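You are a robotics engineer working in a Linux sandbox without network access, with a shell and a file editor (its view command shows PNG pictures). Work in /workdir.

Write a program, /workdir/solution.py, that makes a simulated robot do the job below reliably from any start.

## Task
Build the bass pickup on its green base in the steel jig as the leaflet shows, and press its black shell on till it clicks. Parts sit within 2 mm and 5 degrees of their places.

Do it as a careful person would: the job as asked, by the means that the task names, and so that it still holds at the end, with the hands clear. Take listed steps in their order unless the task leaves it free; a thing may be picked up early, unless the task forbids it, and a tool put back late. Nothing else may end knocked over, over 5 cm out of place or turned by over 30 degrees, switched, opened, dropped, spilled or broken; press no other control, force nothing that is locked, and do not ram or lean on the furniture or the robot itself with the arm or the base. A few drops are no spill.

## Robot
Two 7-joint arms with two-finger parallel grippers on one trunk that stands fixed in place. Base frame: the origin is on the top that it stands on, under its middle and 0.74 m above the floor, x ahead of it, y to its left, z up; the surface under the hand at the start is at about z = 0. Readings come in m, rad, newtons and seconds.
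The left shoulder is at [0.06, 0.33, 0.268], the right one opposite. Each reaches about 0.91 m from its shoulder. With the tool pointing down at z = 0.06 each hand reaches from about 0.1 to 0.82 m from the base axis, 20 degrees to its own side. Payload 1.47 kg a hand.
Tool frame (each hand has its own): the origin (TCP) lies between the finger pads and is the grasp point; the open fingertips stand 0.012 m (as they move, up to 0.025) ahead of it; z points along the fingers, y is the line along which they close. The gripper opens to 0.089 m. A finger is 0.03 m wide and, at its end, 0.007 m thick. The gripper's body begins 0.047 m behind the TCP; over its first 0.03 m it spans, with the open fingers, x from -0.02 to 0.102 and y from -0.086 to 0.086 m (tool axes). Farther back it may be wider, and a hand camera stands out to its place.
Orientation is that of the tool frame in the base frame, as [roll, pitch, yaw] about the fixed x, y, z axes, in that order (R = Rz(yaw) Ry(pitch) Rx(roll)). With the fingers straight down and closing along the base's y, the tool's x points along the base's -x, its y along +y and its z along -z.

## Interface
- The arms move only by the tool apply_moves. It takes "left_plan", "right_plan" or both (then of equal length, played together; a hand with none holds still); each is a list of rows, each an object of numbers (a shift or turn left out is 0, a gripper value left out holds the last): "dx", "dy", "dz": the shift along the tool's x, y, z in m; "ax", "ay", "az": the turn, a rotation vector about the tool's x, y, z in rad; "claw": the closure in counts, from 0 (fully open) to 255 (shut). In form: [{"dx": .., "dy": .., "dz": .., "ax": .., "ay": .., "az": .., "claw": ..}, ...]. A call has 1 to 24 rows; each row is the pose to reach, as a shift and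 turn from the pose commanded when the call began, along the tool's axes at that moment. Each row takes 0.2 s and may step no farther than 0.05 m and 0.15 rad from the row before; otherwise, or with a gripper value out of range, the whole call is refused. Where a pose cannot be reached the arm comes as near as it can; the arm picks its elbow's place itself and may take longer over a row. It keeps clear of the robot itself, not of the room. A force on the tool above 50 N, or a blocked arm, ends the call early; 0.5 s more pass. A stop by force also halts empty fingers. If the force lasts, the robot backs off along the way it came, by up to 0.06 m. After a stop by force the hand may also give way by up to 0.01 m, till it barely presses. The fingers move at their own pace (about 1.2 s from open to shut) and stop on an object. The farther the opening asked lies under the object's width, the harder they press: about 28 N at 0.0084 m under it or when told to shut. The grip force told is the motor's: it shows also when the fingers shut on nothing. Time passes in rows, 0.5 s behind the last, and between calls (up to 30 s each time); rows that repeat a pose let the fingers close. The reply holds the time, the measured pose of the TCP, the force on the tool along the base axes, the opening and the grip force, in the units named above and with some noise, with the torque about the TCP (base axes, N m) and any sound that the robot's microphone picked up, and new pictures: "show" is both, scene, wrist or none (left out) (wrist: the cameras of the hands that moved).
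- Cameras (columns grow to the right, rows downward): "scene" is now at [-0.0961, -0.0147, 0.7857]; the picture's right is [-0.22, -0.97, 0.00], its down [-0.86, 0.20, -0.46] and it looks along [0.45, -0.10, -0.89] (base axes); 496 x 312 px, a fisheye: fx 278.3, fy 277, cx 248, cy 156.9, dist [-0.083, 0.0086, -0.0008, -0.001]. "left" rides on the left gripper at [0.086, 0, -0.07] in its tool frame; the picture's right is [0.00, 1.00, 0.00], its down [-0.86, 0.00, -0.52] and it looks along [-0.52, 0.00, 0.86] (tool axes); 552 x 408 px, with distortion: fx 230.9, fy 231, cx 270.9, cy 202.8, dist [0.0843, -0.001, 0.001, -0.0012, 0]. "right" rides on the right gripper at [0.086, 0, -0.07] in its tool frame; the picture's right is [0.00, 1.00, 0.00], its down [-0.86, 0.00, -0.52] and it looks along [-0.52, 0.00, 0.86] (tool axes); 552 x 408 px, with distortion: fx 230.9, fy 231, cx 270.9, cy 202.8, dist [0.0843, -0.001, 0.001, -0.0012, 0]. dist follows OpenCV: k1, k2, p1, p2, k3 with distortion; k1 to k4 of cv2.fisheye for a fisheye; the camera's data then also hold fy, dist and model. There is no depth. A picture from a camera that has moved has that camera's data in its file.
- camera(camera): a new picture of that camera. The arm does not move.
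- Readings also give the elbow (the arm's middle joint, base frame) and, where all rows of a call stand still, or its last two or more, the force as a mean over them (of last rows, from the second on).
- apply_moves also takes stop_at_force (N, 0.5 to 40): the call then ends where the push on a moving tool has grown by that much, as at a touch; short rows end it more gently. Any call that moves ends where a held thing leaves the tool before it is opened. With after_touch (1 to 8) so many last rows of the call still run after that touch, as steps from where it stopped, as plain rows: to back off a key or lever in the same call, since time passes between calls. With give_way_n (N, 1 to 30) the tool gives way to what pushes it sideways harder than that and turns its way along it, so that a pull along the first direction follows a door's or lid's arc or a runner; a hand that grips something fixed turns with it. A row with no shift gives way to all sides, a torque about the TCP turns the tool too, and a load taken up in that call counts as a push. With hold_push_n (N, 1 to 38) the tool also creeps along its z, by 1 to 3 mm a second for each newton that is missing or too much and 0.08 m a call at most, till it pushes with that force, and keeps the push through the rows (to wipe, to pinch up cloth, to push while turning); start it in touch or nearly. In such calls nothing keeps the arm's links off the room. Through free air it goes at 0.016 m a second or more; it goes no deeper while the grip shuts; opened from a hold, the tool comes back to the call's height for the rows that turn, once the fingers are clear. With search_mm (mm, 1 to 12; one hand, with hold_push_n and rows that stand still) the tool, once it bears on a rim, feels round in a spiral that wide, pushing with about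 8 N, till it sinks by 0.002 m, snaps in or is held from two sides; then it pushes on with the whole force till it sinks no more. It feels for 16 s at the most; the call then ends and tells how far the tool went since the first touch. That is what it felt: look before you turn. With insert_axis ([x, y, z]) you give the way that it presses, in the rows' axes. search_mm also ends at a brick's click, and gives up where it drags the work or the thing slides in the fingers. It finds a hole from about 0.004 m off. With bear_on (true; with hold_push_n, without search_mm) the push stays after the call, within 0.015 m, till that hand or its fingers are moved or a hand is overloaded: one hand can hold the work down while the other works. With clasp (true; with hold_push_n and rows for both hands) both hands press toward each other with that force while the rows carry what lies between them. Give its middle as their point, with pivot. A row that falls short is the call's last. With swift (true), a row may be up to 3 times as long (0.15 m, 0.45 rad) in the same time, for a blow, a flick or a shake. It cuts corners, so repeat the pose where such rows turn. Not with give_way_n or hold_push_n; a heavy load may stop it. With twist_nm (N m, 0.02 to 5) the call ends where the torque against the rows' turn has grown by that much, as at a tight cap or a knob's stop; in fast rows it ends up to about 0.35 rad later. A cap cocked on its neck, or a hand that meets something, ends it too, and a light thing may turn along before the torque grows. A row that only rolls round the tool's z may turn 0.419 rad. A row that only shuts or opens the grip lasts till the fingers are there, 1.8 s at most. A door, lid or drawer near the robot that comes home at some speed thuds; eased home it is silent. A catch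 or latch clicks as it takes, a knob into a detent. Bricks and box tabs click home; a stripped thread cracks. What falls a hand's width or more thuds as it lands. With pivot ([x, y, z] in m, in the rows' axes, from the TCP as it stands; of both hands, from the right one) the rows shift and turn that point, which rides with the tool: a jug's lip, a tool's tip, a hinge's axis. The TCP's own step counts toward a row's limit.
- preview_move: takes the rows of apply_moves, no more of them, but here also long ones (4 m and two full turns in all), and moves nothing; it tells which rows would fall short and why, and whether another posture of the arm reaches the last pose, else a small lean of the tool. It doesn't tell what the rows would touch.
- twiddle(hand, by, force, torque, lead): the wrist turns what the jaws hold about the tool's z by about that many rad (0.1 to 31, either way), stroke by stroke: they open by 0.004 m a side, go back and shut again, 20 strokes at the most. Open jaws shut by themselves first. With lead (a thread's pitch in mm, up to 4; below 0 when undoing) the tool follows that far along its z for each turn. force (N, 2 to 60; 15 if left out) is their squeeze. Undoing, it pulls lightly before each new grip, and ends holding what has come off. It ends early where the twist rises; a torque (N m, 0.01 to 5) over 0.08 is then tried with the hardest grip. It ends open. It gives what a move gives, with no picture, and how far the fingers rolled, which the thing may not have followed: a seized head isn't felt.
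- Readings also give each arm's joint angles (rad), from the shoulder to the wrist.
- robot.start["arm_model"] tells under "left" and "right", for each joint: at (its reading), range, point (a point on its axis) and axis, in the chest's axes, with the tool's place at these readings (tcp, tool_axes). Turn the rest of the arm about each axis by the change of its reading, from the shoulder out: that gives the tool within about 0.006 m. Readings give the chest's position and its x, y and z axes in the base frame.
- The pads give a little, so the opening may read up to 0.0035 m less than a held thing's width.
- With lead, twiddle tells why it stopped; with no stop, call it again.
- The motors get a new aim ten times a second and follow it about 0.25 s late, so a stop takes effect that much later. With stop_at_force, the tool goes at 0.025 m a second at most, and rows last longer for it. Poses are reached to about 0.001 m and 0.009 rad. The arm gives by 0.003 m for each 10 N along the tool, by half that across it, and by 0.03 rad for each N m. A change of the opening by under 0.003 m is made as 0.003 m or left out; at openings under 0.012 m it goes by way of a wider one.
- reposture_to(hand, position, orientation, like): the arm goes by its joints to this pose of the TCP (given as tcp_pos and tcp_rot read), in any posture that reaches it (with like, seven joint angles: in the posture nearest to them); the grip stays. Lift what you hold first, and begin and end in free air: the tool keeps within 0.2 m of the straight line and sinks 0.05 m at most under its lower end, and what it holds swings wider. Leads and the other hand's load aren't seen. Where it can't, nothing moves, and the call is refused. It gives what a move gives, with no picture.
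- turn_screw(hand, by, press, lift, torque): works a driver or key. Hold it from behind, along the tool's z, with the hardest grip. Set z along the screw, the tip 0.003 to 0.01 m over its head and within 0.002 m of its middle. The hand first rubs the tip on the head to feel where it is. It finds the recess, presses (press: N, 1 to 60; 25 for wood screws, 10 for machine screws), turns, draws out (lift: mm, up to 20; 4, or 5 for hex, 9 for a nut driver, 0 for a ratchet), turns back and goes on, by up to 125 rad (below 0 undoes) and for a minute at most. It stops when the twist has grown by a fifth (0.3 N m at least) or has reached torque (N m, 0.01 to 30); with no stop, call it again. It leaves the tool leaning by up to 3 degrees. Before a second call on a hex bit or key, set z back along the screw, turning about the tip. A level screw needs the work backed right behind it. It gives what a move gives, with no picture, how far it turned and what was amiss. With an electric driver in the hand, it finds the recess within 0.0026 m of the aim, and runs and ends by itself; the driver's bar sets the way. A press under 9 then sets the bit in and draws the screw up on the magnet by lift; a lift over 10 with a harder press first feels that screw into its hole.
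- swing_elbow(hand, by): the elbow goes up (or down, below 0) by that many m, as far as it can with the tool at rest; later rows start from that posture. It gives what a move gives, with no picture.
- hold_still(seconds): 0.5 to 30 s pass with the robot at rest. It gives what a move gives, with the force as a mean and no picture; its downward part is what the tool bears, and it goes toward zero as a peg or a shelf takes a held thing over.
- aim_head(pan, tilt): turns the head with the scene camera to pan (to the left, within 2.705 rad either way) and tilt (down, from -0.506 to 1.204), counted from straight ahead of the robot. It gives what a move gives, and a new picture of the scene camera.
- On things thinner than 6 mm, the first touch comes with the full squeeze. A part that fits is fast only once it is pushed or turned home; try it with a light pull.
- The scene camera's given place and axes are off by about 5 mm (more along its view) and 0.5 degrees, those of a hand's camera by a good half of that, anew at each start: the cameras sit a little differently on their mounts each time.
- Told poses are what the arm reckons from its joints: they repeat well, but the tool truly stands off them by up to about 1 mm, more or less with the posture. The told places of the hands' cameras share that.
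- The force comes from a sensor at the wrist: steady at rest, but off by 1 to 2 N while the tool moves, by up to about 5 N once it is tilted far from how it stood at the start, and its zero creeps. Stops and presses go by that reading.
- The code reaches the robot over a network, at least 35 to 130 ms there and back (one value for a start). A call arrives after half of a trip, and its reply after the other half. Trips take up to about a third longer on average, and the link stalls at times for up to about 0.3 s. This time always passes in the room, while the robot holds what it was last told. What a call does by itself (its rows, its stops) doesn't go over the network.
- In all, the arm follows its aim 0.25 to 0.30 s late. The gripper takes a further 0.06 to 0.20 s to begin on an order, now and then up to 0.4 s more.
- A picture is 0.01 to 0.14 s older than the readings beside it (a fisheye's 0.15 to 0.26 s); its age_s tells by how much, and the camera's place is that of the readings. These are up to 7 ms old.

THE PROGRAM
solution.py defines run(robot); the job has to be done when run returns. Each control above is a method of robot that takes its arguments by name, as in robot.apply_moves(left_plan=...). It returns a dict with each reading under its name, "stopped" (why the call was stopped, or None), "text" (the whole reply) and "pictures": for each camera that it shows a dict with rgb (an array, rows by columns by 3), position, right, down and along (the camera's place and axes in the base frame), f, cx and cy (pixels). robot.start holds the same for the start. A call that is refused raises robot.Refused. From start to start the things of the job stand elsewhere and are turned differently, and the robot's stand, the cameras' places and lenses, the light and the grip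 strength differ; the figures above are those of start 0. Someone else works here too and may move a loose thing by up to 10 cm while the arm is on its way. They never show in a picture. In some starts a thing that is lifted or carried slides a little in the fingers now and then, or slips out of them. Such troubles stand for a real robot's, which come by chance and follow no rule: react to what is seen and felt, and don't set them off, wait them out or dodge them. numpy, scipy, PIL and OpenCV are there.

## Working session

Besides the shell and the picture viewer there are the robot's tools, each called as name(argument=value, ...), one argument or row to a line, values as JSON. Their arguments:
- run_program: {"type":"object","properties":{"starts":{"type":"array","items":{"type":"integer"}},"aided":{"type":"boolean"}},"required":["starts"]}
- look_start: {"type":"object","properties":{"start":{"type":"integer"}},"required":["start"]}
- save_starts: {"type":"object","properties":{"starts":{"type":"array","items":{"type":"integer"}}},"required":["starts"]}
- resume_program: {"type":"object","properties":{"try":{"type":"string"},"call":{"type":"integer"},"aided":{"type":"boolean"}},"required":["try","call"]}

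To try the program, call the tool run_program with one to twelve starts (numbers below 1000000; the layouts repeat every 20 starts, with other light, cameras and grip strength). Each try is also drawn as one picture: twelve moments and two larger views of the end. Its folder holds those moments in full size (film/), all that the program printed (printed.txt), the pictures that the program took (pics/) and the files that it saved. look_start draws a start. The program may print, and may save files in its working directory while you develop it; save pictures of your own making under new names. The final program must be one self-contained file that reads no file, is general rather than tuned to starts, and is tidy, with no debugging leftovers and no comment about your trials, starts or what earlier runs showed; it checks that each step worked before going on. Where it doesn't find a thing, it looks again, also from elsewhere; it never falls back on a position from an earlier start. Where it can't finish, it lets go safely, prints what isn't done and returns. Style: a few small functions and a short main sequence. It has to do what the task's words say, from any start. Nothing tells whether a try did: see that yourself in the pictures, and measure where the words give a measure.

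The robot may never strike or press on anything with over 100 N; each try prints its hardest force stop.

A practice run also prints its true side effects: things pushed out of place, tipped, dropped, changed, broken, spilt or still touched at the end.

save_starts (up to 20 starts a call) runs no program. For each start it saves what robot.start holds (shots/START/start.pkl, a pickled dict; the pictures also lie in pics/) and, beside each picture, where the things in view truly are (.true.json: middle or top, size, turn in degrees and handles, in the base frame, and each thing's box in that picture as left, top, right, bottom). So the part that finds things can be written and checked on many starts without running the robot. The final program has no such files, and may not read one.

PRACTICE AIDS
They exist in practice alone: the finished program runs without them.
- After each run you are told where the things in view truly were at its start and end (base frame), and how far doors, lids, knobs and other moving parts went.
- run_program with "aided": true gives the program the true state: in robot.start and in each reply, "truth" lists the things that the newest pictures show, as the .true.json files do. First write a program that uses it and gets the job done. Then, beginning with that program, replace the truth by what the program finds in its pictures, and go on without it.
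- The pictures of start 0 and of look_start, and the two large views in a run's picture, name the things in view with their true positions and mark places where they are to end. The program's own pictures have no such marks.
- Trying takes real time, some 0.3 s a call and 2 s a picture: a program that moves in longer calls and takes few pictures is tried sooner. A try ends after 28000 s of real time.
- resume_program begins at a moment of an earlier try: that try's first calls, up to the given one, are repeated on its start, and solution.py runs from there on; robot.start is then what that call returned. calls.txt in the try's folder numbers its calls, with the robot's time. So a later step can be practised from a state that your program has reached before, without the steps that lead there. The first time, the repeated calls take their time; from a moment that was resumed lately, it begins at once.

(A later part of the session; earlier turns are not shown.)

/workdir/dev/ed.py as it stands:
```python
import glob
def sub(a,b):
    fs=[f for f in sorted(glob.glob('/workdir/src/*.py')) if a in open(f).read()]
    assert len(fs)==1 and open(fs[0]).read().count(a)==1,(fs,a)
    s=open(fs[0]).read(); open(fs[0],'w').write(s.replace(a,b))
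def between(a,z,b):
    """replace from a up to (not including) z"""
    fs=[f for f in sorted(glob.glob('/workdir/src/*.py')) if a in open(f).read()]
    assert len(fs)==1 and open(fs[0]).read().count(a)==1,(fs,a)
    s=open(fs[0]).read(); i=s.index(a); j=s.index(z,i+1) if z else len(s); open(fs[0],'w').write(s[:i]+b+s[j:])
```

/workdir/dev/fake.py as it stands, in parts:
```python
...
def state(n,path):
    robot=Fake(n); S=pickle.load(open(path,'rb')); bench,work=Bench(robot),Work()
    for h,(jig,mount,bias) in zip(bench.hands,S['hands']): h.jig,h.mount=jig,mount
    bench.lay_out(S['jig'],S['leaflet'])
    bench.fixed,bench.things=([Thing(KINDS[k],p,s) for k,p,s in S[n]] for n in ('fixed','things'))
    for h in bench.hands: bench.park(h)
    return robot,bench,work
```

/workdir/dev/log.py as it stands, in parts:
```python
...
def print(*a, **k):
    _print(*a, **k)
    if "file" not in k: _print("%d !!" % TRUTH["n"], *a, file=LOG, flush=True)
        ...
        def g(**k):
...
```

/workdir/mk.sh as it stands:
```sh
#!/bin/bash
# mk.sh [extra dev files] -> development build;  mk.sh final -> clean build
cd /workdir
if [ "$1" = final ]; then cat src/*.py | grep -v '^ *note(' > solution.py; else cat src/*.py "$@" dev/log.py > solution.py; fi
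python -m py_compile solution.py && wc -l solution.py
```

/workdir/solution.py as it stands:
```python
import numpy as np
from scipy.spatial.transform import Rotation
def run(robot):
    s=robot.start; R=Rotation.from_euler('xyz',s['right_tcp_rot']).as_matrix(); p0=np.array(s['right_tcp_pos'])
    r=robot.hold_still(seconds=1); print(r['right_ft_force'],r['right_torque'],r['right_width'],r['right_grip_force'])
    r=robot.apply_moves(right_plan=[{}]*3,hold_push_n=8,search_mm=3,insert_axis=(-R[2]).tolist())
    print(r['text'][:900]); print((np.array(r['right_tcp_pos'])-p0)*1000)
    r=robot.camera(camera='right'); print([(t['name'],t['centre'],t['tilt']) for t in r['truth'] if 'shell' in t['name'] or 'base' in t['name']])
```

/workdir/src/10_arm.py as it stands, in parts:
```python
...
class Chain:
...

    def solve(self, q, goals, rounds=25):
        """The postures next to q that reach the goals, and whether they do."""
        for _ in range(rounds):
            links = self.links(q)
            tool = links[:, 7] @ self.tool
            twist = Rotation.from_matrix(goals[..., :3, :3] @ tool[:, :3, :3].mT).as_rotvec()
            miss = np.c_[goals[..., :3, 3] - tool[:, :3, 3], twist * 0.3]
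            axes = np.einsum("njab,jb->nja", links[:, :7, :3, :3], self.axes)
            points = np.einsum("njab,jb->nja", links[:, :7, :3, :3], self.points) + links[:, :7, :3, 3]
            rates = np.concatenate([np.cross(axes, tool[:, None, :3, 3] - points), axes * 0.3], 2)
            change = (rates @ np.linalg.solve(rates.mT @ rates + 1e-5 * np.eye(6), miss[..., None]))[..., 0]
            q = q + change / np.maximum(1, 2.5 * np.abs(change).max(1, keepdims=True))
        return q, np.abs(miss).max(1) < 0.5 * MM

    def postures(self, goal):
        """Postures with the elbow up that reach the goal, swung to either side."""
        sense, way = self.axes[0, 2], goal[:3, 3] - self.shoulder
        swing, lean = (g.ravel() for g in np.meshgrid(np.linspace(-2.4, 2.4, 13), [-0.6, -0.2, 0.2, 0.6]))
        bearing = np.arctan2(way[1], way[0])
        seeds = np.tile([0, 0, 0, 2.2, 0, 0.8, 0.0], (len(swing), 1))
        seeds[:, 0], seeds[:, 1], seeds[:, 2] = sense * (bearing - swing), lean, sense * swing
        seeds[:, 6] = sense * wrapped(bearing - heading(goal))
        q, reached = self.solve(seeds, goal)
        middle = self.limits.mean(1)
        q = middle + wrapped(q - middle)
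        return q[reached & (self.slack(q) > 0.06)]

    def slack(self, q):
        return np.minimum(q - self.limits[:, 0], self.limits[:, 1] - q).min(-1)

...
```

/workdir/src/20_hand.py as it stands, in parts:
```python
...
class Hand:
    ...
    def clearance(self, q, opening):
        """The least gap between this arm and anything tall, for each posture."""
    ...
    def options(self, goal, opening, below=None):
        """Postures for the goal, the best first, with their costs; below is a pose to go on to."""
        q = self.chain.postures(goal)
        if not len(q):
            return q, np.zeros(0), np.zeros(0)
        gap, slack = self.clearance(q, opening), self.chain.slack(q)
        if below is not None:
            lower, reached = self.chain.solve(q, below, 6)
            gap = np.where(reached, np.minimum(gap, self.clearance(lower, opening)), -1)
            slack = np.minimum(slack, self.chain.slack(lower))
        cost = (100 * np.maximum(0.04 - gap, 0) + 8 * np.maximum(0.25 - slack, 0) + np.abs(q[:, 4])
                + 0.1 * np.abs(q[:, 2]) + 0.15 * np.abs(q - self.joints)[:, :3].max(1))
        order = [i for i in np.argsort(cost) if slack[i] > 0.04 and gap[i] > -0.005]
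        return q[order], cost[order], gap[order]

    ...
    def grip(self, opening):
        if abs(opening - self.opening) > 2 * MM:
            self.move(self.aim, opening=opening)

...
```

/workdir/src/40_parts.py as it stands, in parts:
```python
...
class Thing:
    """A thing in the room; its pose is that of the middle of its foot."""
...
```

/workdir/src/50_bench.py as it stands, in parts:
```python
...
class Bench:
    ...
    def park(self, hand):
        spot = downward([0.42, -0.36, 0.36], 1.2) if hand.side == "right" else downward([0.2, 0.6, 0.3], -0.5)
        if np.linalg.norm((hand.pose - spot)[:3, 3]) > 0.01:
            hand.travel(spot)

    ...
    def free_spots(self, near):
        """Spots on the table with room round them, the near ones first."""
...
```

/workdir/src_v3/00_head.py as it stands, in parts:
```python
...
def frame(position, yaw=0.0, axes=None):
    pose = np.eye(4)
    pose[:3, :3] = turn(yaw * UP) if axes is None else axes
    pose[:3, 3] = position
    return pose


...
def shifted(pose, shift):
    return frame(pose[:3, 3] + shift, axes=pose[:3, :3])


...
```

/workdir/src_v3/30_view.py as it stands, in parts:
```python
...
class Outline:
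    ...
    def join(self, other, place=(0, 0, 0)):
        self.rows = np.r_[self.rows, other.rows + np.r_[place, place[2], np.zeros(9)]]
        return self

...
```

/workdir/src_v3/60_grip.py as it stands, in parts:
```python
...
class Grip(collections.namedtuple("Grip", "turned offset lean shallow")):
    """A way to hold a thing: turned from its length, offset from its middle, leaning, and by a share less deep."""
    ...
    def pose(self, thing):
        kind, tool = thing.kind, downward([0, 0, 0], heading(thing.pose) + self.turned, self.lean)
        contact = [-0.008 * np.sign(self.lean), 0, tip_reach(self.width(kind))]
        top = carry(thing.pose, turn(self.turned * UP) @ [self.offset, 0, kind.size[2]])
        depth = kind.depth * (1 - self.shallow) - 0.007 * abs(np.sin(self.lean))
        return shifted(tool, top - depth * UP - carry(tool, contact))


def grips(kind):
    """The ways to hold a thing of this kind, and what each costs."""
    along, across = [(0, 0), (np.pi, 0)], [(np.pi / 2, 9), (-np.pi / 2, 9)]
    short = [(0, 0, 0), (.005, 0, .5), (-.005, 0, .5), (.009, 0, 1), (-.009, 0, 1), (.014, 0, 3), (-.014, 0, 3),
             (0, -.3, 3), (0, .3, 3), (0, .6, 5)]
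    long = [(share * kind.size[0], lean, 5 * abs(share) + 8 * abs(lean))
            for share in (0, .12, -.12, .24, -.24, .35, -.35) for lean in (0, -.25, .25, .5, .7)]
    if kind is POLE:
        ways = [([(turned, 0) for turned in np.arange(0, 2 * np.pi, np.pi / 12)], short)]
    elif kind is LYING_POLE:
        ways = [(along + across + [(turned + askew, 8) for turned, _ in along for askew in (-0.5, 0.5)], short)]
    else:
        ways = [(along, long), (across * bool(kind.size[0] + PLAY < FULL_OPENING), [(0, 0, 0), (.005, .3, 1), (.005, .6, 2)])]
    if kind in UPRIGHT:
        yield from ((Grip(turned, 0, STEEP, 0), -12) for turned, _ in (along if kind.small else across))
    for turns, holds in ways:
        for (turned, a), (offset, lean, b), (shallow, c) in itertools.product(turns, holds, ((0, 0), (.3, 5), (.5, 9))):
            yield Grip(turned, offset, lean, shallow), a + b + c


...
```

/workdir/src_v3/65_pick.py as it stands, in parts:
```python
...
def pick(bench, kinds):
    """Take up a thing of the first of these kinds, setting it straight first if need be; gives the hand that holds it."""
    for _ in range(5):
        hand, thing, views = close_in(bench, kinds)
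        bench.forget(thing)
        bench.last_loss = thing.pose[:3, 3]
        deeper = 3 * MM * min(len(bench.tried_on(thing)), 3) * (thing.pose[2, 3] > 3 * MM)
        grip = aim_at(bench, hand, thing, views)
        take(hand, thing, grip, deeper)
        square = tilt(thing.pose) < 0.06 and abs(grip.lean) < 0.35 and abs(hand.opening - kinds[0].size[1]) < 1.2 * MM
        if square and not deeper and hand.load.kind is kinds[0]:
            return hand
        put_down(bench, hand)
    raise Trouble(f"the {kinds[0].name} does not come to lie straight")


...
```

```bash
cd /workdir/dev; cp -r ../src ../src_v4; cat > e1.py <<'EOF'
from ed import *
between('''    def solve(self, q, goals, rounds=25):''','''    def postures(self, goal):''','''    def rates(self, links):
        """How the tool shifts and turns with each joint."""
        axes = np.einsum("njab,jb->nja", links[:, :7, :3, :3], self.axes)
        points = np.einsum("njab,jb->nja", links[:, :7, :3, :3], self.points) + links[:, :7, :3, 3]
        tool = links[:, 7] @ self.tool
        return np.concatenate([np.cross(axes, tool[:, None, :3, 3] - points), axes * 0.3], 2)

    def agility(self, q):
        """How far the tool goes for a turn of the joints, in the way in which it goes least."""
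        return np.linalg.svd(self.rates(self.links(q)), compute_uv=False)[:, -1]

    def solve(self, q, goals, rounds=25):
        """The postures next to q that reach the goals, and whether they do."""
        for _ in range(rounds):
            links = self.links(q)
            tool, rates = links[:, 7] @ self.tool, self.rates(links)
            twist = Rotation.from_matrix(goals[..., :3, :3] @ tool[:, :3, :3].mT).as_rotvec()
            miss = np.c_[goals[..., :3, 3] - tool[:, :3, 3], twist * 0.3]
            change = (rates @ np.linalg.solve(rates.mT @ rates + 1e-5 * np.eye(6), miss[..., None]))[..., 0]
            q = q + change / np.maximum(1, 2.5 * np.abs(change).max(1, keepdims=True))
        return q, np.abs(miss).max(1) < 0.5 * MM

''')
sub('''        gap, slack = self.clearance(q, opening), self.chain.slack(q)
        if below is not None:''','''        gap, slack, agility = self.clearance(q, opening), self.chain.slack(q), 1
        if below is not None:''')
sub('''            slack = np.minimum(slack, self.chain.slack(lower))
        cost = (100 * np.maximum(0.04 - gap, 0) + 8 * np.maximum(0.25 - slack, 0) + np.abs(q[:, 4])
                + 0.1 * np.abs(q[:, 2]) + 0.15 * np.abs(q - self.joints)[:, :3].max(1))
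''','''            slack, agility = np.minimum(slack, self.chain.slack(lower)), self.chain.agility(lower)
        cost = (100 * np.maximum(0.04 - gap, 0) + 8 * np.maximum(0.25 - slack, 0) + 25 * np.maximum(0.06 - agility, 0)
                + np.abs(q[:, 4]) + 0.1 * np.abs(q[:, 2]) + 0.15 * np.abs(q - self.joints)[:, :3].max(1))
''')
sub('''(0, -.3, 3), (0, .3, 3), (0, .6, 5)]''','''(0, -.3, 3), (0, .3, 5), (0, .6, 6)]''')
sub('''5 * abs(share) + 8 * abs(lean))''','''5 * abs(share) + 8 * abs(lean) + 2 * (lean > 0))''')
sub('''abs(grip.lean) < 0.35 and''','''grip.lean <= 0 and''')
EOF
python e1.py; cd ..; ./mk.sh; cd dev; cat fake.py | head -40; cat > steep2.py <<'EOF'
from fake import *
import time
for run,st in (('032_start27',7),('032_start59',19),('032_start43',3)):
  robot,bench,work=state(st,sorted(glob.glob('/workdir/runs/%s/state_*'%run),key=lambda f:int(f.split('_')[-1][:-4]))[10]); R,L=bench.hands
  print(run,bench.jig[:2,3])
  for h in (R,L):
    bench.park(h.other); bench.park(h)
    for spot in bench.free_spots(bench.jig[:3,3])[:80:8]:
        cs=[]
        for yaw in np.radians(np.arange(0,360,45)):
            t=Thing(LYING_POLE,frame(spot,yaw)); g=Grip(0,0,STEEP,0); pose=g.pose(t)
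            q,c,gap=h.options(shifted(pose,CLEAR*UP),.021,pose); cs.append('%4.1f'%c[0] if len(c) else '  - ')
        print(h.side[0],(spot[:2]*1000).round(),' '.join(cs))
EOF
python steep2.py
```

```text
1558 solution.py
from lib import *
import lib
KINDS = {k.name: k for k in list(vars(lib).values()) if isinstance(k, Kind)}
class Fake:
    class Refused(Exception): pass
    def __init__(s,n):
        s.start=pickle.load(open('/workdir/shots/%d/start.pkl'%n,'rb')); s.start.setdefault('text','')
        s.ch={h:Chain(s.start,h) for h in ('left','right')}; s.q={h:np.array(s.start[h+'_joint angles']) for h in s.ch}; s.w={h:0.089 for h in s.ch}; s.n=0
    def reply(s):
        r=dict(text='',stopped=None)
        for h in s.ch:
            T=s.ch[h].tools(s.q[h][None])[0]
            r.update({h+'_tcp_pos':T[:3,3],h+'_tcp_rot':Rotation.from_matrix(T[:3,:3]).as_euler('xyz'),h+'_joint angles':s.q[h],h+'_width':s.w[h],h+'_ft_force':np.zeros(3)})
        return r
    def reposture_to(s,hand,position,orientation,like):
        q,ok=s.ch[hand].solve(np.array([like]),frame(position,axes=Rotation.from_euler('xyz',orientation).as_matrix())); s.q[hand]=q[0]; s.n+=1
        return s.reply()
    def apply_moves(s,**k):
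        for h in s.ch:
            if h+'_plan' in k:
                T=s.ch[h].tools(s.q[h][None])[0]; q=s.q[h][None]
                for r in k[h+'_plan']:
                    q,ok=s.ch[h].solve(q,stepped(T,np.array([r.get(a,0) for a in ("dx","dy","dz","ax","ay","az")])),6)
                    if 'claw' in r: s.w[h]=0.089*(1-r['claw']/255)
                s.q[h]=q[0]
        return s.reply()
Hand.look=lambda s: None
def state(n,path):
    robot=Fake(n); S=pickle.load(open(path,'rb')); bench,work=Bench(robot),Work()
    for h,(jig,mount,bias) in zip(bench.hands,S['hands']): h.jig,h.mount=jig,mount
    bench.lay_out(S['jig'],S['leaflet'])
    bench.fixed,bench.things=([Thing(KINDS[k],p,s) for k,p,s in S[n]] for n in ('fixed','things'))
    for h in bench.hands: bench.park(h)
    return robot,bench,work
032_start27 [ 0.292 -0.009]
r [ 310. -334.]   -   5.4   -   3.7  2.5  2.2  2.6  4.8
r [ 285. -284.]   -    -    -   3.6  3.4  2.2  2.6  3.5
r [ 310. -309.]   -    -    -   3.7  2.6  2.2  2.6  3.8
r [ 410. -359.]   -    -    -    -   3.5   -   2.4  5.7
r [ 460. -359.]   -   6.6   -    -    -    -   2.3  5.3
r [ 260. -284.]   -    -    -   3.8  2.3  2.2  2.6  3.5
r [ 210. -109.]  2.9   -    -   2.9  2.2  2.3  2.4   - 
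r [185. 141.]  3.3   -   5.7  2.3  2.4   -    -    - 
r [185. -84.]  3.7   -    -   2.9  2.2  2.3  2.5   - 
r [435. -59.]  4.3  6.2  3.5   -    -    -   2.3  3.0
l [ 310. -334.]   -    -    -    -    -   2.5  3.8  4.7
l [ 285. -284.]   -    -    -    -    -   2.4  4.3  4.6
l [ 310. -309.]   -    -    -    -    -   2.5  3.5  4.7
l [ 410. -359.]  6.4   -    -    -    -    -   2.8  4.7
l [ 460. -359.]   -    -    -    -    -    -   2.9  4.5
l [ 260. -284.]   -    -    -    -    -   2.4  4.9  4.6
l [ 210. -109.]  5.5   -    -    -   2.4  2.4  5.5   - 
l [185. 141.]  3.1   -   2.8  2.3  2.3  2.3   -    - 
l [185. -84.]   -    -    -   2.8  2.4  2.4  6.5   - 
l [435. -59.]  4.1  3.0   -    -    -    -   2.5   - 
032_start59 [ 0.19 -0.01]
r [310. -10.]   -    -   5.0   -    -    -   2.3  3.0
r [335. 240.]   -   4.7  2.8   -    -    -    -    - 
r [285. -35.]   -    -   5.5   -    -    -   2.3  3.1
r [335. -10.]   -    -   4.7   -    -    -   2.3  3.0
r [310. -60.]   -    -   5.5   -    -    -   2.3  3.0
r [ 235. -185.]   -    -    -   2.6   -   2.7  2.4   - 
r [ 235. -210.]  6.4   -    -   2.6   -   2.6  2.5   - 
r [ 285. -335.]   -   5.8   -   3.5  2.7   -   2.6  5.0
r [ 385. -335.]   -    -    -   5.8   -    -   3.4  5.3
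r [260.  40.]   -   3.9  5.1  4.7   -   6.3  3.5  5.2
l [310. -10.]   -   3.1  2.4   -    -    -   2.4   - 
l [335. 240.]   -   3.3  2.7   -    -    -   4.0   - 
l [285. -35.]   -    -   2.6   -    -    -   2.4  6.3
l [335. -10.]   -   3.1  2.4   -    -    -   2.4   - 
l [310. -60.]   -    -    -    -    -    -   2.4  6.4
l [ 235. -185.]  3.8   -    -    -    -   2.6  4.3   - 
l [ 235. -210.]  2.8   -    -    -    -   2.6  4.8   - 
l [ 285. -335.]   -    -    -    -    -    -   4.8  5.2
l [ 385. -335.]   -    -    -    -    -    -   3.5  4.7
l [260.  40.]   -   3.7  2.5  5.4   -   2.8  5.6   - 
032_start43 [ 0.242 -0.01 ]
r [ 185. -160.]  3.5   -    -   2.7  2.8  2.3  2.7   - 
r [ 360. -360.]   -    -    -   5.9  3.4   -   2.5  6.6
r [ 160. -160.]  3.0   -    -   3.5  2.2  2.3  2.8   - 
r [335.  65.]  5.8  5.8  4.4   -    -    -    -   5.4
r [ 285. -160.]   -    -    -   2.6   -   4.3  2.4   - 
r [160. -60.]   -    -    -   3.0  2.2  2.2  2.8   - 
r [ 460. -260.]  4.1  4.7  3.2   -    -    -    -   3.4
r [310. 265.]   -   4.6  3.1   -    -    -    -    - 
r [385. 140.]  3.7   -   2.6   -    -    -    -    - 
r [385.  15.]  4.0   -   4.1   -    -    -   3.3  3.0
l [ 185. -160.]  2.4   -    -    -   3.2  2.4  5.2   - 
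l [ 360. -360.]   -    -    -    -    -    -   2.9  4.6
l [ 160. -160.]  2.4   -    -    -   2.4  2.4  6.0   - 
l [335.  65.]  3.9  3.2  2.5   -    -    -   2.4   - 
l [ 285. -160.]   -    -    -    -    -   4.3  2.5  4.8
l [160. -60.]   -   4.1  6.2  2.3  2.3  2.4   -    - 
l [ 460. -260.]  3.6   -    -    -    -    -    -   5.0
l [310. 265.]   -   2.6  2.7   -    -    -   2.3   - 
l [385. 140.]  3.8  3.3  2.5   -    -    -   2.4   - 
l [385.  15.]  4.0  3.2  2.4   -    -    -   2.4   - 
```

```bash
cd /workdir; python dev/sum.py 032 100 0 | grep -v '^$' | sed 's/v1.0 //g; s/v0.9 //g' | cut -c1-260; grep -h "touch" runs/0[23]*/log.txt | awk '$2=="touch" && $4==4 {printf "%.1f\n",$3}' | sort -n | uniq -c | awk '{printf "%s:%s ",$2,$1}'
```

```text
032_start23 | 0:t0.4 | 1:in+2.2 S13.9 t0.2 | 2:t0.4 | 3:v0.0 t0.3 | 4:t0.5 
   5:t-0.0 | 6:t0.2 | 7:t0.0 | 8:t-0.1 | 9:LOAD0.24 t0.1 | 10:LOAD0.26 t0.1 | 11:LOAD0.24 t0.5 | 12:t0.4 | 13:in+17.8 S15.3 v0.8 t1.7 t1.7 t-0.6* t0.4*
032_start27 | 0:in+2.7 S14.8 t-0.2 | 1:t-0.2 | 2:t-0.5 | 3:t-0.2 | 4:v0.0 t-0.2 
   5:in+7.5 S24.1 t-0.3 | 6:in+7.0 S24.7 v0.8 t-0.1 | 7:in+8.9 S23.9 t-0.2 | 8:in+6.9 S24.5 v0.8 t-0.0 | 9:LOAD0.15 t-0.2 | 10:LOAD0.21 t-0.2 | 11:t-0.1 | 12:v0.0 v0.0 v0.0 v0.0 v0.0 v0.0 LOAD0.36 t0.1 | 13:v0.8 t1.3 t1.3 t-0.1* t0.0*
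032_start30 | 0:in+2.1 S14.4 t-0.4 | 1:in+2.3 S14.4 t-0.4 | 2:t-0.6 | 3:t-0.4 | 4:t-0.3 
   5:t-0.5 | 6:t-0.7 | 7:t-0.4 | 8:t-0.5 | 9:t-0.8 | 10:in+1.9 S24.4 t-0.8 | 11:in+8.0 S24.1 t-0.7 | 12:t-0.9 | 13:v0.8 t1.1 t0.7 t-0.1* t-0.4*
032_start36 | 0:t-0.3 | 1:in+2.8 S14.8 t-0.1 | 2:t-0.1 | 3:t-0.2 | 4:v0.1 t-0.1 
   5:t-0.2 | 6:t0.0 | 7:t0.0 | 8:v0.8 t-0.1 | 9:LOAD0.31 t-0.1 | 10:LOAD0.29 in+9.7 S23.9 t-0.0 | 11:t-0.4 | 12:t-0.1 | 13:v0.8 t1.4 t1.5 t0.1* t0.3*
032_start37 | 0:in+1.5 S14.0 t0.0 | 1:in+3.4 S15.5 t-0.1 | 2:LOAD0.38 t2.0 t0.2 | 3:t0.0 | 4:t0.1 
   5:t-0.1 | 6:t0.3 | 7:t0.1 | 8:in+2.7 S25.5 v0.8 t0.3 | 9:t0.0 | 10:LOAD0.19 in+10.5 S23.8 t-0.1 | 11:LOAD0.34 t0.1 | 12:t0.1 | 13:v0.8 t1.5 t1.6 t0.5* t0.1*
032_start43 | 0:in+2.8 S14.2 t-0.0 | 1:in+2.1 S14.2 t0.3 | 2:t1.9 t0.2 | 3:t0.1 | 4:t0.2 
   5:t-0.0 | 6:t-0.2 | 7:t0.1 | 8:in+8.4 S24.0 t0.4 | 9:LOAD0.33 t0.1 | 10:in+8.9 S24.2 t0.0 | 11:in+10.0 S23.5 t0.0 | 12:LOAD0.34 t0.2 | 13:in+17.1 S8.9 t4.1* v0.8 t0.2* t0.4* t0.1* t0.5*
032_start45 | 0:t0.5 | 1:in+2.2 S14.4 t0.0 | 2:t2.4 t0.0 | 3:t0.2 | 4:v0.1 t0.0 
   5:t-0.3 | 6:t-0.1 | 7:in+2.8 S25.3 t-0.4 | 8:t-0.3 | 9:LOAD0.16 t-0.3 | 10:LOAD0.19 t-0.1 | 11:LOAD0.38 t-0.2 | 12:in+9.5 S24.4 t-0.3 | 13:in+17.9 S16.0 v0.8 t1.1 t1.1 t-0.1* t-0.2*
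032_start48 | 0:t-0.2 | 1:t0.1 | 2:t1.8 t-0.3 | 3:t-0.0 | 4:t-0.1 
   5:t-0.1 | 6:t-0.3 | 7:t-0.3 | 8:t-0.2 | 9:in+8.3 S24.8 t-0.2 | 10:in+7.7 S25.2 t-0.5 | 11:t-0.6 | 12:in+9.2 S23.8 t-0.4 | 13:v0.8 t0.9 t1.0 t0.0* t-0.1*
032_start55 | 0:t-0.0 | 1:v0.1 in+3.0 S14.1 t0.0 | 2:t1.2 t-0.0 | 3:in+2.4 S23.4 t0.0 | 4:t0.3 
   5:t-0.1 | 6:t0.0 | 7:t-0.2 | 8:t-0.1 | 9:t-0.1 | 10:t-0.1 | 11:t-0.4 | 12:t-0.3 | 13:v0.0 in+16.7 S14.5 v0.8 t1.6 t1.4 t0.7* t0.1*
032_start57 | 0:in+1.9 S14.8 t0.2 | 1:t2.4 t0.1 | 2:t0.2 | 3:t0.6 | 4:t0.2 
   5:t0.1 | 6:t-0.3 | 7:t-0.5 | 8:t-0.1 | 9:LOAD0.38 t-0.2 | 10:t-0.3 | 11:t-0.5 | 12:t-0.2 | 13:in+18.0 S15.7 v0.8 t1.5 t1.5 t0.3* t0.2*
032_start58 | 0:t0.1 | 1:t-0.3 | 2:t-0.0 | 3:t-0.1 | 4:t-0.3 
   5:in+7.9 S23.6 t-0.3 | 6:t-0.3 | 7:t-0.3 | 8:in+2.7 S24.4 v0.8 t-0.4 | 9:LOAD0.14 t-0.0 | 10:LOAD0.38 t-0.2 | 11:LOAD0.30 in+9.0 S24.0 t-0.4 | 12:t-0.1 | 13:v0.8 t1.3 t1.5 t0.4* t0.2*
032_start59 | 0:v0.1 in+1.8 S15.4 t0.4 | 1:v0.1 in+2.4 S14.5 t0.3 | 2:LOAD0.39 t2.4 t0.7 | 3:t0.6 | 4:in+6.1 S27.4 t0.4 
   5:t0.4 | 6:v0.1 t0.2 | 7:t0.4 | 8:in+10.7 S26.3 t0.5 | 9:LOAD0.36 t0.5 | 10:LOAD0.32 in+10.6 S25.2 t0.7 | 11:t0.7 | 12:t0.8 t0.7 | 13:in+2.2 S15.5 t2.1 t2.2 t1.3* t0.8*
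-1.0:3 -0.9:2 -0.8:5 -0.7:7 -0.6:14 -0.5:14 -0.4:30 -0.3:55 -0.2:60 -0.1:76 -0.0:24 0.0:36 0.1:62 0.2:47 0.3:28 0.4:23 0.5:16 0.6:3 0.7:7 0.8:3 0.9:3 1.0:5 1.1:4 1.2:5 1.3:9 1.4:10 1.5:9 1.6:8 1.7:7 1.8:2 1.9:3 2.0:4 2.1:1 2.2:2 2.3:1 2.4:8 2.5:7 2.6:12 2.7:1 2.9:1 4.1:1 4.5:3 4.6:3 4.7:2 4.9:1 5.4:1 8.0:1 9.7:1 
```

```bash
cd /workdir; cat dev/srch.py; for d in runs/03[012]_*; do awk -v d=$d '/STEP 13/{f=1} f&&/ (pick|load|base|miss|in|search|fit) /{print}' $d/log.txt | tail -6 | grep -E "pick|load|in |search|miss" | cut -c1-170 | sed "s|^|${d#runs/} |"; done | tail -75
```

```text
import glob,re,collections,os,sys
import numpy as np
R=collections.defaultdict(list)
for f in sorted(glob.glob('/workdir/runs/0[2-9][0-9]_*/log.txt')):
    if int(f.split('/')[-2][:3])<int(sys.argv[1]) or not os.path.exists(f.replace('log.txt','calls.txt')): continue
    T={int(l.split()[0]):float(l.split()[1]) for l in open(f.replace('log.txt','calls.txt')) if l.split()[0].isdigit()}
    kind=None; L=open(f).read().split('\n')
    for i,l in enumerate(L):
        w=l.split()
        if len(w)>3 and w[1]=='STEP': kind=w[3]
        if len(w)>3 and w[1]=='pick': lean=w[-1]; side=[x for x in w if x in('left','right')][0]
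        if len(w)>3 and w[1]=='miss': miss=l.split('TRUE')[-1][:22]
        if len(w)>3 and w[1]=='in': zin=w[2]
        if len(w)>3 and w[1]=='search':
            n=int(w[0]); off=np.array(l.split('[')[1].split(']')[0].split(),float)
            R[kind].append((np.hypot(*off),f.split('/')[-2],side[0],lean,miss,zin,w[2],off,round(T.get(n,0)-T.get(n-1,0),1),l.split(']')[-1][28:70]))
for r in R['shell']: print(*r[1:])
for k,v in R.items(): print(k,len(v),np.percentile([r[0] for r in v],[50,90,100]).round(1),np.percentile([r[8] for r in v],[50,90,100]))
031_start20 518   miss [-0.0 -0.3 -0.0] TRUE [-0.7 0.6 26.0] yaw 0 tilt 0
031_start20 519   in 32.18 14.50 [-0.6 0.7 3.1] True
031_start20 520   search 15.87 [1.8 -1.2] [-0.6 0.3 2.0] stopped in row 3 (right hand): it sank and bears again, or i
031_start26 538   load <-1.3 -0.1 -0.2|0.0 -0.0 -0.0> 0.86 TRUE [-0.7 -0.6 1.0] yaw -0 tilt 0
031_start26 540   miss [0.4 -0.1 0.0] TRUE [1.4 -0.0 26.4] yaw -0 tilt 0
031_start26 541   in 32.74 14.50 [0.7 0.4 1.3] True
031_start26 542   search 15.73 [-0.5 -1.3] [0.6 -0.5 1.5] stopped in row 3 (right hand): it sank and bears again, or i
031_start27 548   load <1.3 -0.1 -1.6|0.0 -1.0 -0.0> 0.68 TRUE [0.6 0.1 -2.6] yaw 0 tilt 0
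031_start27 550   miss [0.4 0.0 -0.0] TRUE [-0.8 1.4 24.6] yaw 0 tilt 1
031_start27 551   in 33.89 14.50 [0.8 0.1 1.9] True
031_start27 552   search 16.99 [-0.1 0.6] [0.6 0.0 2.9] stopped in row 3 (right hand): it sank and bears again, or i
031_start29 602   load <-0.8 0.0 -1.0|0.0 -0.2 0.1> 0.65 TRUE [-0.7 -0.6 -0.2] yaw 0 tilt 0
031_start29 604   miss [0.5 0.3 0.0] TRUE [-0.3 0.5 26.8] yaw 0 tilt 0
031_start29 605   in 15.85 14.50 [1.4 -0.6 0.4] True
031_start31 507   miss [-0.9 -0.6 -0.0] TRUE [0.8 1.1 26.1] yaw 0 tilt 1
031_start31 509   miss [0.4 0.5 0.0] TRUE [1.8 0.1 26.0] yaw 0 tilt 1
031_start31 510   in 33.22 14.50 [-0.2 -0.1 0.6] True
031_start31 511   search 16.04 [-0.7 -0.7] [-0.6 0.7 2.1] stopped in row 3 (left hand): it sank and bears again, or is
031_start33 550   load <-1.1 -0.0 0.0|0.0 -0.2 -0.0> 0.90 TRUE [-0.4 0.5 0.3] yaw 0 tilt 0
031_start33 552   miss [-0.5 0.0 0.0] TRUE [0.6 0.3 26.5] yaw 0 tilt 0
031_start33 553   in 32.68 14.50 [-0.1 0.2 1.9] True
031_start33 554   search 15.57 [0.2 -1.4] [-0.4 0.9 2.0] stopped in row 3 (right hand): it sank and bears again, or i
031_start34 512   load <0.1 0.1 -0.0|-0.0 0.1 0.1> 0.92 TRUE [0.8 -0.7 -0.1] yaw -0 tilt 0
031_start34 514   miss [0.5 -0.1 0.0] TRUE [-0.2 -0.4 26.1] yaw -0 tilt 0
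031_start34 515   in 15.77 14.50 [-0.3 0.0 2.0] True
031_start37 628   load <-0.5 0.0 0.4|0.0 0.2 0.1> 0.80 TRUE [0.4 -0.2 1.4] yaw -0 tilt 0
031_start37 630   miss [0.2 0.4 0.0] TRUE [0.6 -0.7 27.4] yaw -0 tilt 0
031_start37 631   in 14.91 14.50 [0.1 0.6 0.7] True
031_start38 528   load <-0.9 0.1 -0.1|-0.0 0.1 0.1> 0.85 TRUE [0.3 0.3 0.7] yaw 0 tilt 1
031_start38 530   miss [0.2 -0.4 0.0] TRUE [1.3 0.4 26.2] yaw 0 tilt 1
031_start38 531   in 15.32 14.50 [0.0 0.2 0.9] True
032_start23 527   miss [-0.0 0.6 -0.0] TRUE [0.1 -0.3 28.7] yaw -0 tilt 0
032_start23 529   miss [-0.7 -0.2 -0.0] TRUE [1.1 -1.3 27.7] yaw -0 tilt 0
032_start23 531   miss [0.1 -0.2 -0.0] TRUE [1.1 0.7 27.7] yaw -0 tilt 0
032_start23 532   in 32.32 14.50 [-0.2 0.5 1.5] True
032_start23 533   search 15.26 [-0.1 -2.8] [-0.1 0.3 2.1] stopped in row 3 (right hand): it sank and bears again, or i
032_start27 865   load <0.1 0.1 0.4|-0.0 -0.2 0.1> 0.88 TRUE [0.6 0.8 -0.1] yaw -0 tilt 0
032_start27 867   miss [0.1 0.9 0.0] TRUE [-0.4 0.1 25.6] yaw -0 tilt 0
032_start27 869   miss [0.2 -0.3 0.0] TRUE [0.6 0.1 25.6] yaw -0 tilt 0
032_start27 870   in 15.09 14.50 [1.2 -0.3 1.4] True
032_start30 512   load <-0.8 0.1 -0.1|-0.0 -0.1 0.1> 0.92 TRUE [0.4 0.3 0.8] yaw -0 tilt 0
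032_start30 514   miss [-0.2 -0.2 -0.0] TRUE [1.2 -0.6 26.8] yaw -0 tilt 0
032_start30 515   in 15.24 14.50 [-0.3 -0.8 1.4] True
032_start36 537   load <-0.7 -0.1 0.1|0.0 0.2 -0.1> 0.81 TRUE [-0.1 1.5 0.4] yaw -0 tilt 0
032_start36 539   miss [-0.3 -0.2 0.0] TRUE [0.8 0.5 26.1] yaw 0 tilt 0
032_start36 540   in 15.55 14.50 [-0.6 0.1 0.5] True
032_start37 529   load <-0.4 -0.1 0.0|0.0 0.1 0.0> 0.85 TRUE [1.2 -0.0 0.4] yaw -0 tilt 0
032_start37 531   miss [-0.3 -0.4 0.0] TRUE [2.0 -0.9 26.7] yaw -0 tilt 0
032_start37 532   in 15.13 14.50 [0.2 0.2 1.2] True
032_start43 520   miss [0.1 0.3 0.0] TRUE [-0.1 1.4 26.3] yaw -1 tilt 0
032_start43 521   in 31.63 14.50 [0.1 0.6 0.6] True
032_start43 522   search 8.87 [-6.6 -1.7] [1.5 3.8 -1.5] 
032_start43 535 pick shell right <241.7 -13.7 30.9|-0.0 -0.2 -90.1> 0.61 0.00 0 0.00 0
032_start45 547   load <-0.2 -0.1 0.3|0.0 -0.1 -0.1> 0.80 TRUE [1.2 0.6 1.5] yaw 0 tilt 0
032_start45 549   miss [-0.5 -0.3 -0.0] TRUE [1.5 0.6 27.1] yaw 0 tilt 0
032_start45 550   in 32.37 14.50 [0.4 -0.2 2.0] True
032_start45 551   search 15.97 [1.2 -1.5] [0.7 0.0 1.9] stopped in row 3 (right hand): it sank and bears again, or i
032_start48 506   load <-0.8 -0.1 0.1|-0.0 -0.2 -0.1> 0.90 TRUE [-0.4 1.4 -0.0] yaw 0 tilt 0
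032_start48 508   miss [-0.5 -0.1 -0.0] TRUE [0.4 0.5 26.3] yaw 0 tilt 0
032_start48 509   in 15.77 14.50 [0.2 0.2 -0.2] True
032_start55 611   load <-1.7 0.0 -0.4|-0.0 -1.0 0.0> 0.94 TRUE [1.8 0.8 0.5] yaw 0 tilt 0
032_start55 613   miss [0.2 0.1 0.0] TRUE [3.9 1.2 26.3] yaw 0 tilt 1
032_start55 614   in 31.23 14.50 [-1.1 -0.2 2.0] True
032_start55 615   search 14.49 [1.0 -3.3] [-1.5 -1.1 2.7] stopped in row 3 (right hand): it sank and bears again, or i
032_start57 544   load <-0.4 0.1 -0.1|-0.0 -0.0 0.1> 0.94 TRUE [-0.5 -0.2 0.5] yaw -1 tilt 0
032_start57 546   miss [0.1 0.5 -0.0] TRUE [0.3 -0.5 25.9] yaw -0 tilt 0
032_start57 547   in 32.52 14.50 [-1.1 0.4 1.2] True
032_start57 548   search 15.72 [-1.0 -0.2] [-1.4 0.1 1.1] stopped in row 3 (right hand): it sank and bears again, or i
032_start58 510   load <-0.4 0.0 0.2|-0.0 0.2 0.0> 0.90 TRUE [-0.8 -0.1 0.4] yaw -0 tilt 0
032_start58 512   miss [-0.3 0.1 0.0] TRUE [-0.7 -0.3 25.8] yaw -0 tilt 0
032_start58 513   in 15.18 14.50 [-1.0 0.2 1.0] True
032_start59 620   load <-1.2 -0.0 0.8|0.0 1.6 -0.0> 0.50 TRUE [0.3 -1.3 0.3] yaw -0 tilt 0
032_start59 622   miss [-0.4 0.2 -0.0] TRUE [1.2 -1.3 25.4] yaw -0 tilt 2
032_start59 623   in 16.73 14.50 [0.0 -0.2 1.7] True
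032_start59 624   search 15.54 [-0.3 -0.1] [2.1 -0.2 8.2] 
```

```bash
cd /workdir; cat dev/log.py
```

```text
import pickle, sys, time
LOG = open("log.txt", "w"); TRUTH = {"now": [], "n": 0, "seen": set()}
NAMES = {"jig": "pickup base", "keeper bar": "keeper", "ferrite bar": "ferrite", "coil": "coil", "pole piece": "pole p", "shell": "shell"}
def fmt(v):
    if isinstance(v, np.ndarray) and v.shape == (4, 4):
        e = np.degrees(Rotation.from_matrix(v[:3, :3]).as_euler("xyz"))
        return "<%.1f %.1f %.1f|%.1f %.1f %.1f>" % (*(v[:3, 3] * 1000), *e)
    if isinstance(v, np.ndarray): return "[" + " ".join("%.1f" % x for x in v.ravel()) + "]"
    if isinstance(v, (float, np.floating)): return "%.2f" % v
    if isinstance(v, (list, tuple)): return "(" + " ".join(fmt(x) for x in v) + ")"
    return str(v).replace("\n", " / ")
KINDS = {k.name: k for k in list(globals().values()) if isinstance(k, Kind)}
def save_state(bench, work):
    pack = lambda things: [(t.kind.name, t.pose, t.score) for t in things]
    pickle.dump(dict(hands=[(h.jig, h.mount, h.bias) for h in bench.hands], fixed=pack(bench.fixed), things=pack(bench.things), jig=bench.jig,
                     leaflet=bench.room.leaflets[0], done=[STEPS.index(s) for s in work.done], play=work.play), open("state_%d.pkl" % TRUTH["n"], "wb"))
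def load_state(robot, path):
    S = pickle.load(open(path, "rb")); bench, work = Bench(robot), Work()
    for h, (jig, mount, bias) in zip(bench.hands, S["hands"]):
        h.jig, h.mount, h.bias = jig, mount, bias; h.read(robot.start); h.aim = h.pose
    bench.lay_out(S["jig"], S["leaflet"])
    bench.fixed, bench.things = ([Thing(KINDS[k], p, s) for k, p, s in S[n]] for n in ("fixed", "things"))
    work.done, work.play = [STEPS[i] for i in S["done"]], S["play"]
    return bench, work
def note(*a, true=None, look=None, kind=None, state=None):
    if state: save_state(*state)
    s = " ".join(fmt(v) for v in a)
    if true is not None:
        T = [t for t in TRUTH["now"] if NAMES.get(true[0].name, "pole p") in t["name"]]
        if T:
            t = min(T, key=lambda t: np.linalg.norm(np.array(t["centre"][:2]) - true[1][:2, 3]))
            d = true[1][:3, :3].T @ (np.r_[t["centre"][:2], t["foot_top_z"][0]] - true[1][:3, 3]) * 1000
            s += " TRUE %s yaw %.0f tilt %s" % (fmt(d), (t["yaw"] - np.degrees(heading(true[1])) + 90) % 180 - 90, t.get("tilt"))
    if look is not None:
        seen = {}
        for c in ("left", "right", "scene"):
            look.robot.camera(camera=c)
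            for t in TRUTH["now"]:
                if NAMES.get(kind.name, "pole p") in t["name"]: seen[tuple(t["centre"])] = t
        s += " " + str([(t["centre"], t["foot_top_z"][0], t["yaw"], t["tilt"]) for t in seen.values() if t["tilt"] > 1 or not kind.small or tuple(t["centre"]) not in TRUTH["seen"] and abs(t["centre"][2] - 0.03) > 0.0015])
    print("%d %s" % (TRUTH["n"], s), file=LOG, flush=True)
_print = print
def print(*a, **k):
    _print(*a, **k)
    if "file" not in k: _print("%d !!" % TRUTH["n"], *a, file=LOG, flush=True)
_run = run
def run(robot):
    PICS = []
    def wrap(name):
        f = getattr(robot, name)
        def g(**k):
            try: r = f(**k)
            except robot.Refused as e:
                note("  REFUSED", name, str(e)[:120]); raise
            TRUTH["n"] += 1
            if r.get("pictures"):
                TRUTH["now"] = r.get("truth", [])
                if TRUTH["n"] < 60: TRUTH["seen"] |= {tuple(t["centre"]) for t in TRUTH["now"]}
                PICS.append((TRUTH["n"], {c: {a: b for a, b in p.items() if a != "rgb"} for c, p in r["pictures"].items()}, TRUTH["now"]))
            if name != "preview_move" and (r.get("stopped") and "stop_at_force" not in k and "search_mm" not in k and "left the tool" not in r["stopped"] or "out of reach" in r["text"]):
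                side = k.get("hand") or ("left" if "left_plan" in k else "right")
                note("  STOP", name, side, np.array(r[side + "_tcp_pos"]) * 1000, r[side + "_joint angles"], (r["stopped"] or "out of reach")[:110])
            for l in r["text"].split("\n"):
                if "heard" in l: note("  HEARD", name, l)
            return r
        setattr(robot, name, g)
    for name in ("camera", "aim_head", "apply_moves", "reposture_to", "hold_still", "preview_move"): wrap(name)
    try: _run(robot)
    finally:
        pickle.dump(PICS, open("truth.pkl", "wb")); _print("calls", TRUTH["n"], "pics", len(PICS), "cpu", round(time.process_time()))
```

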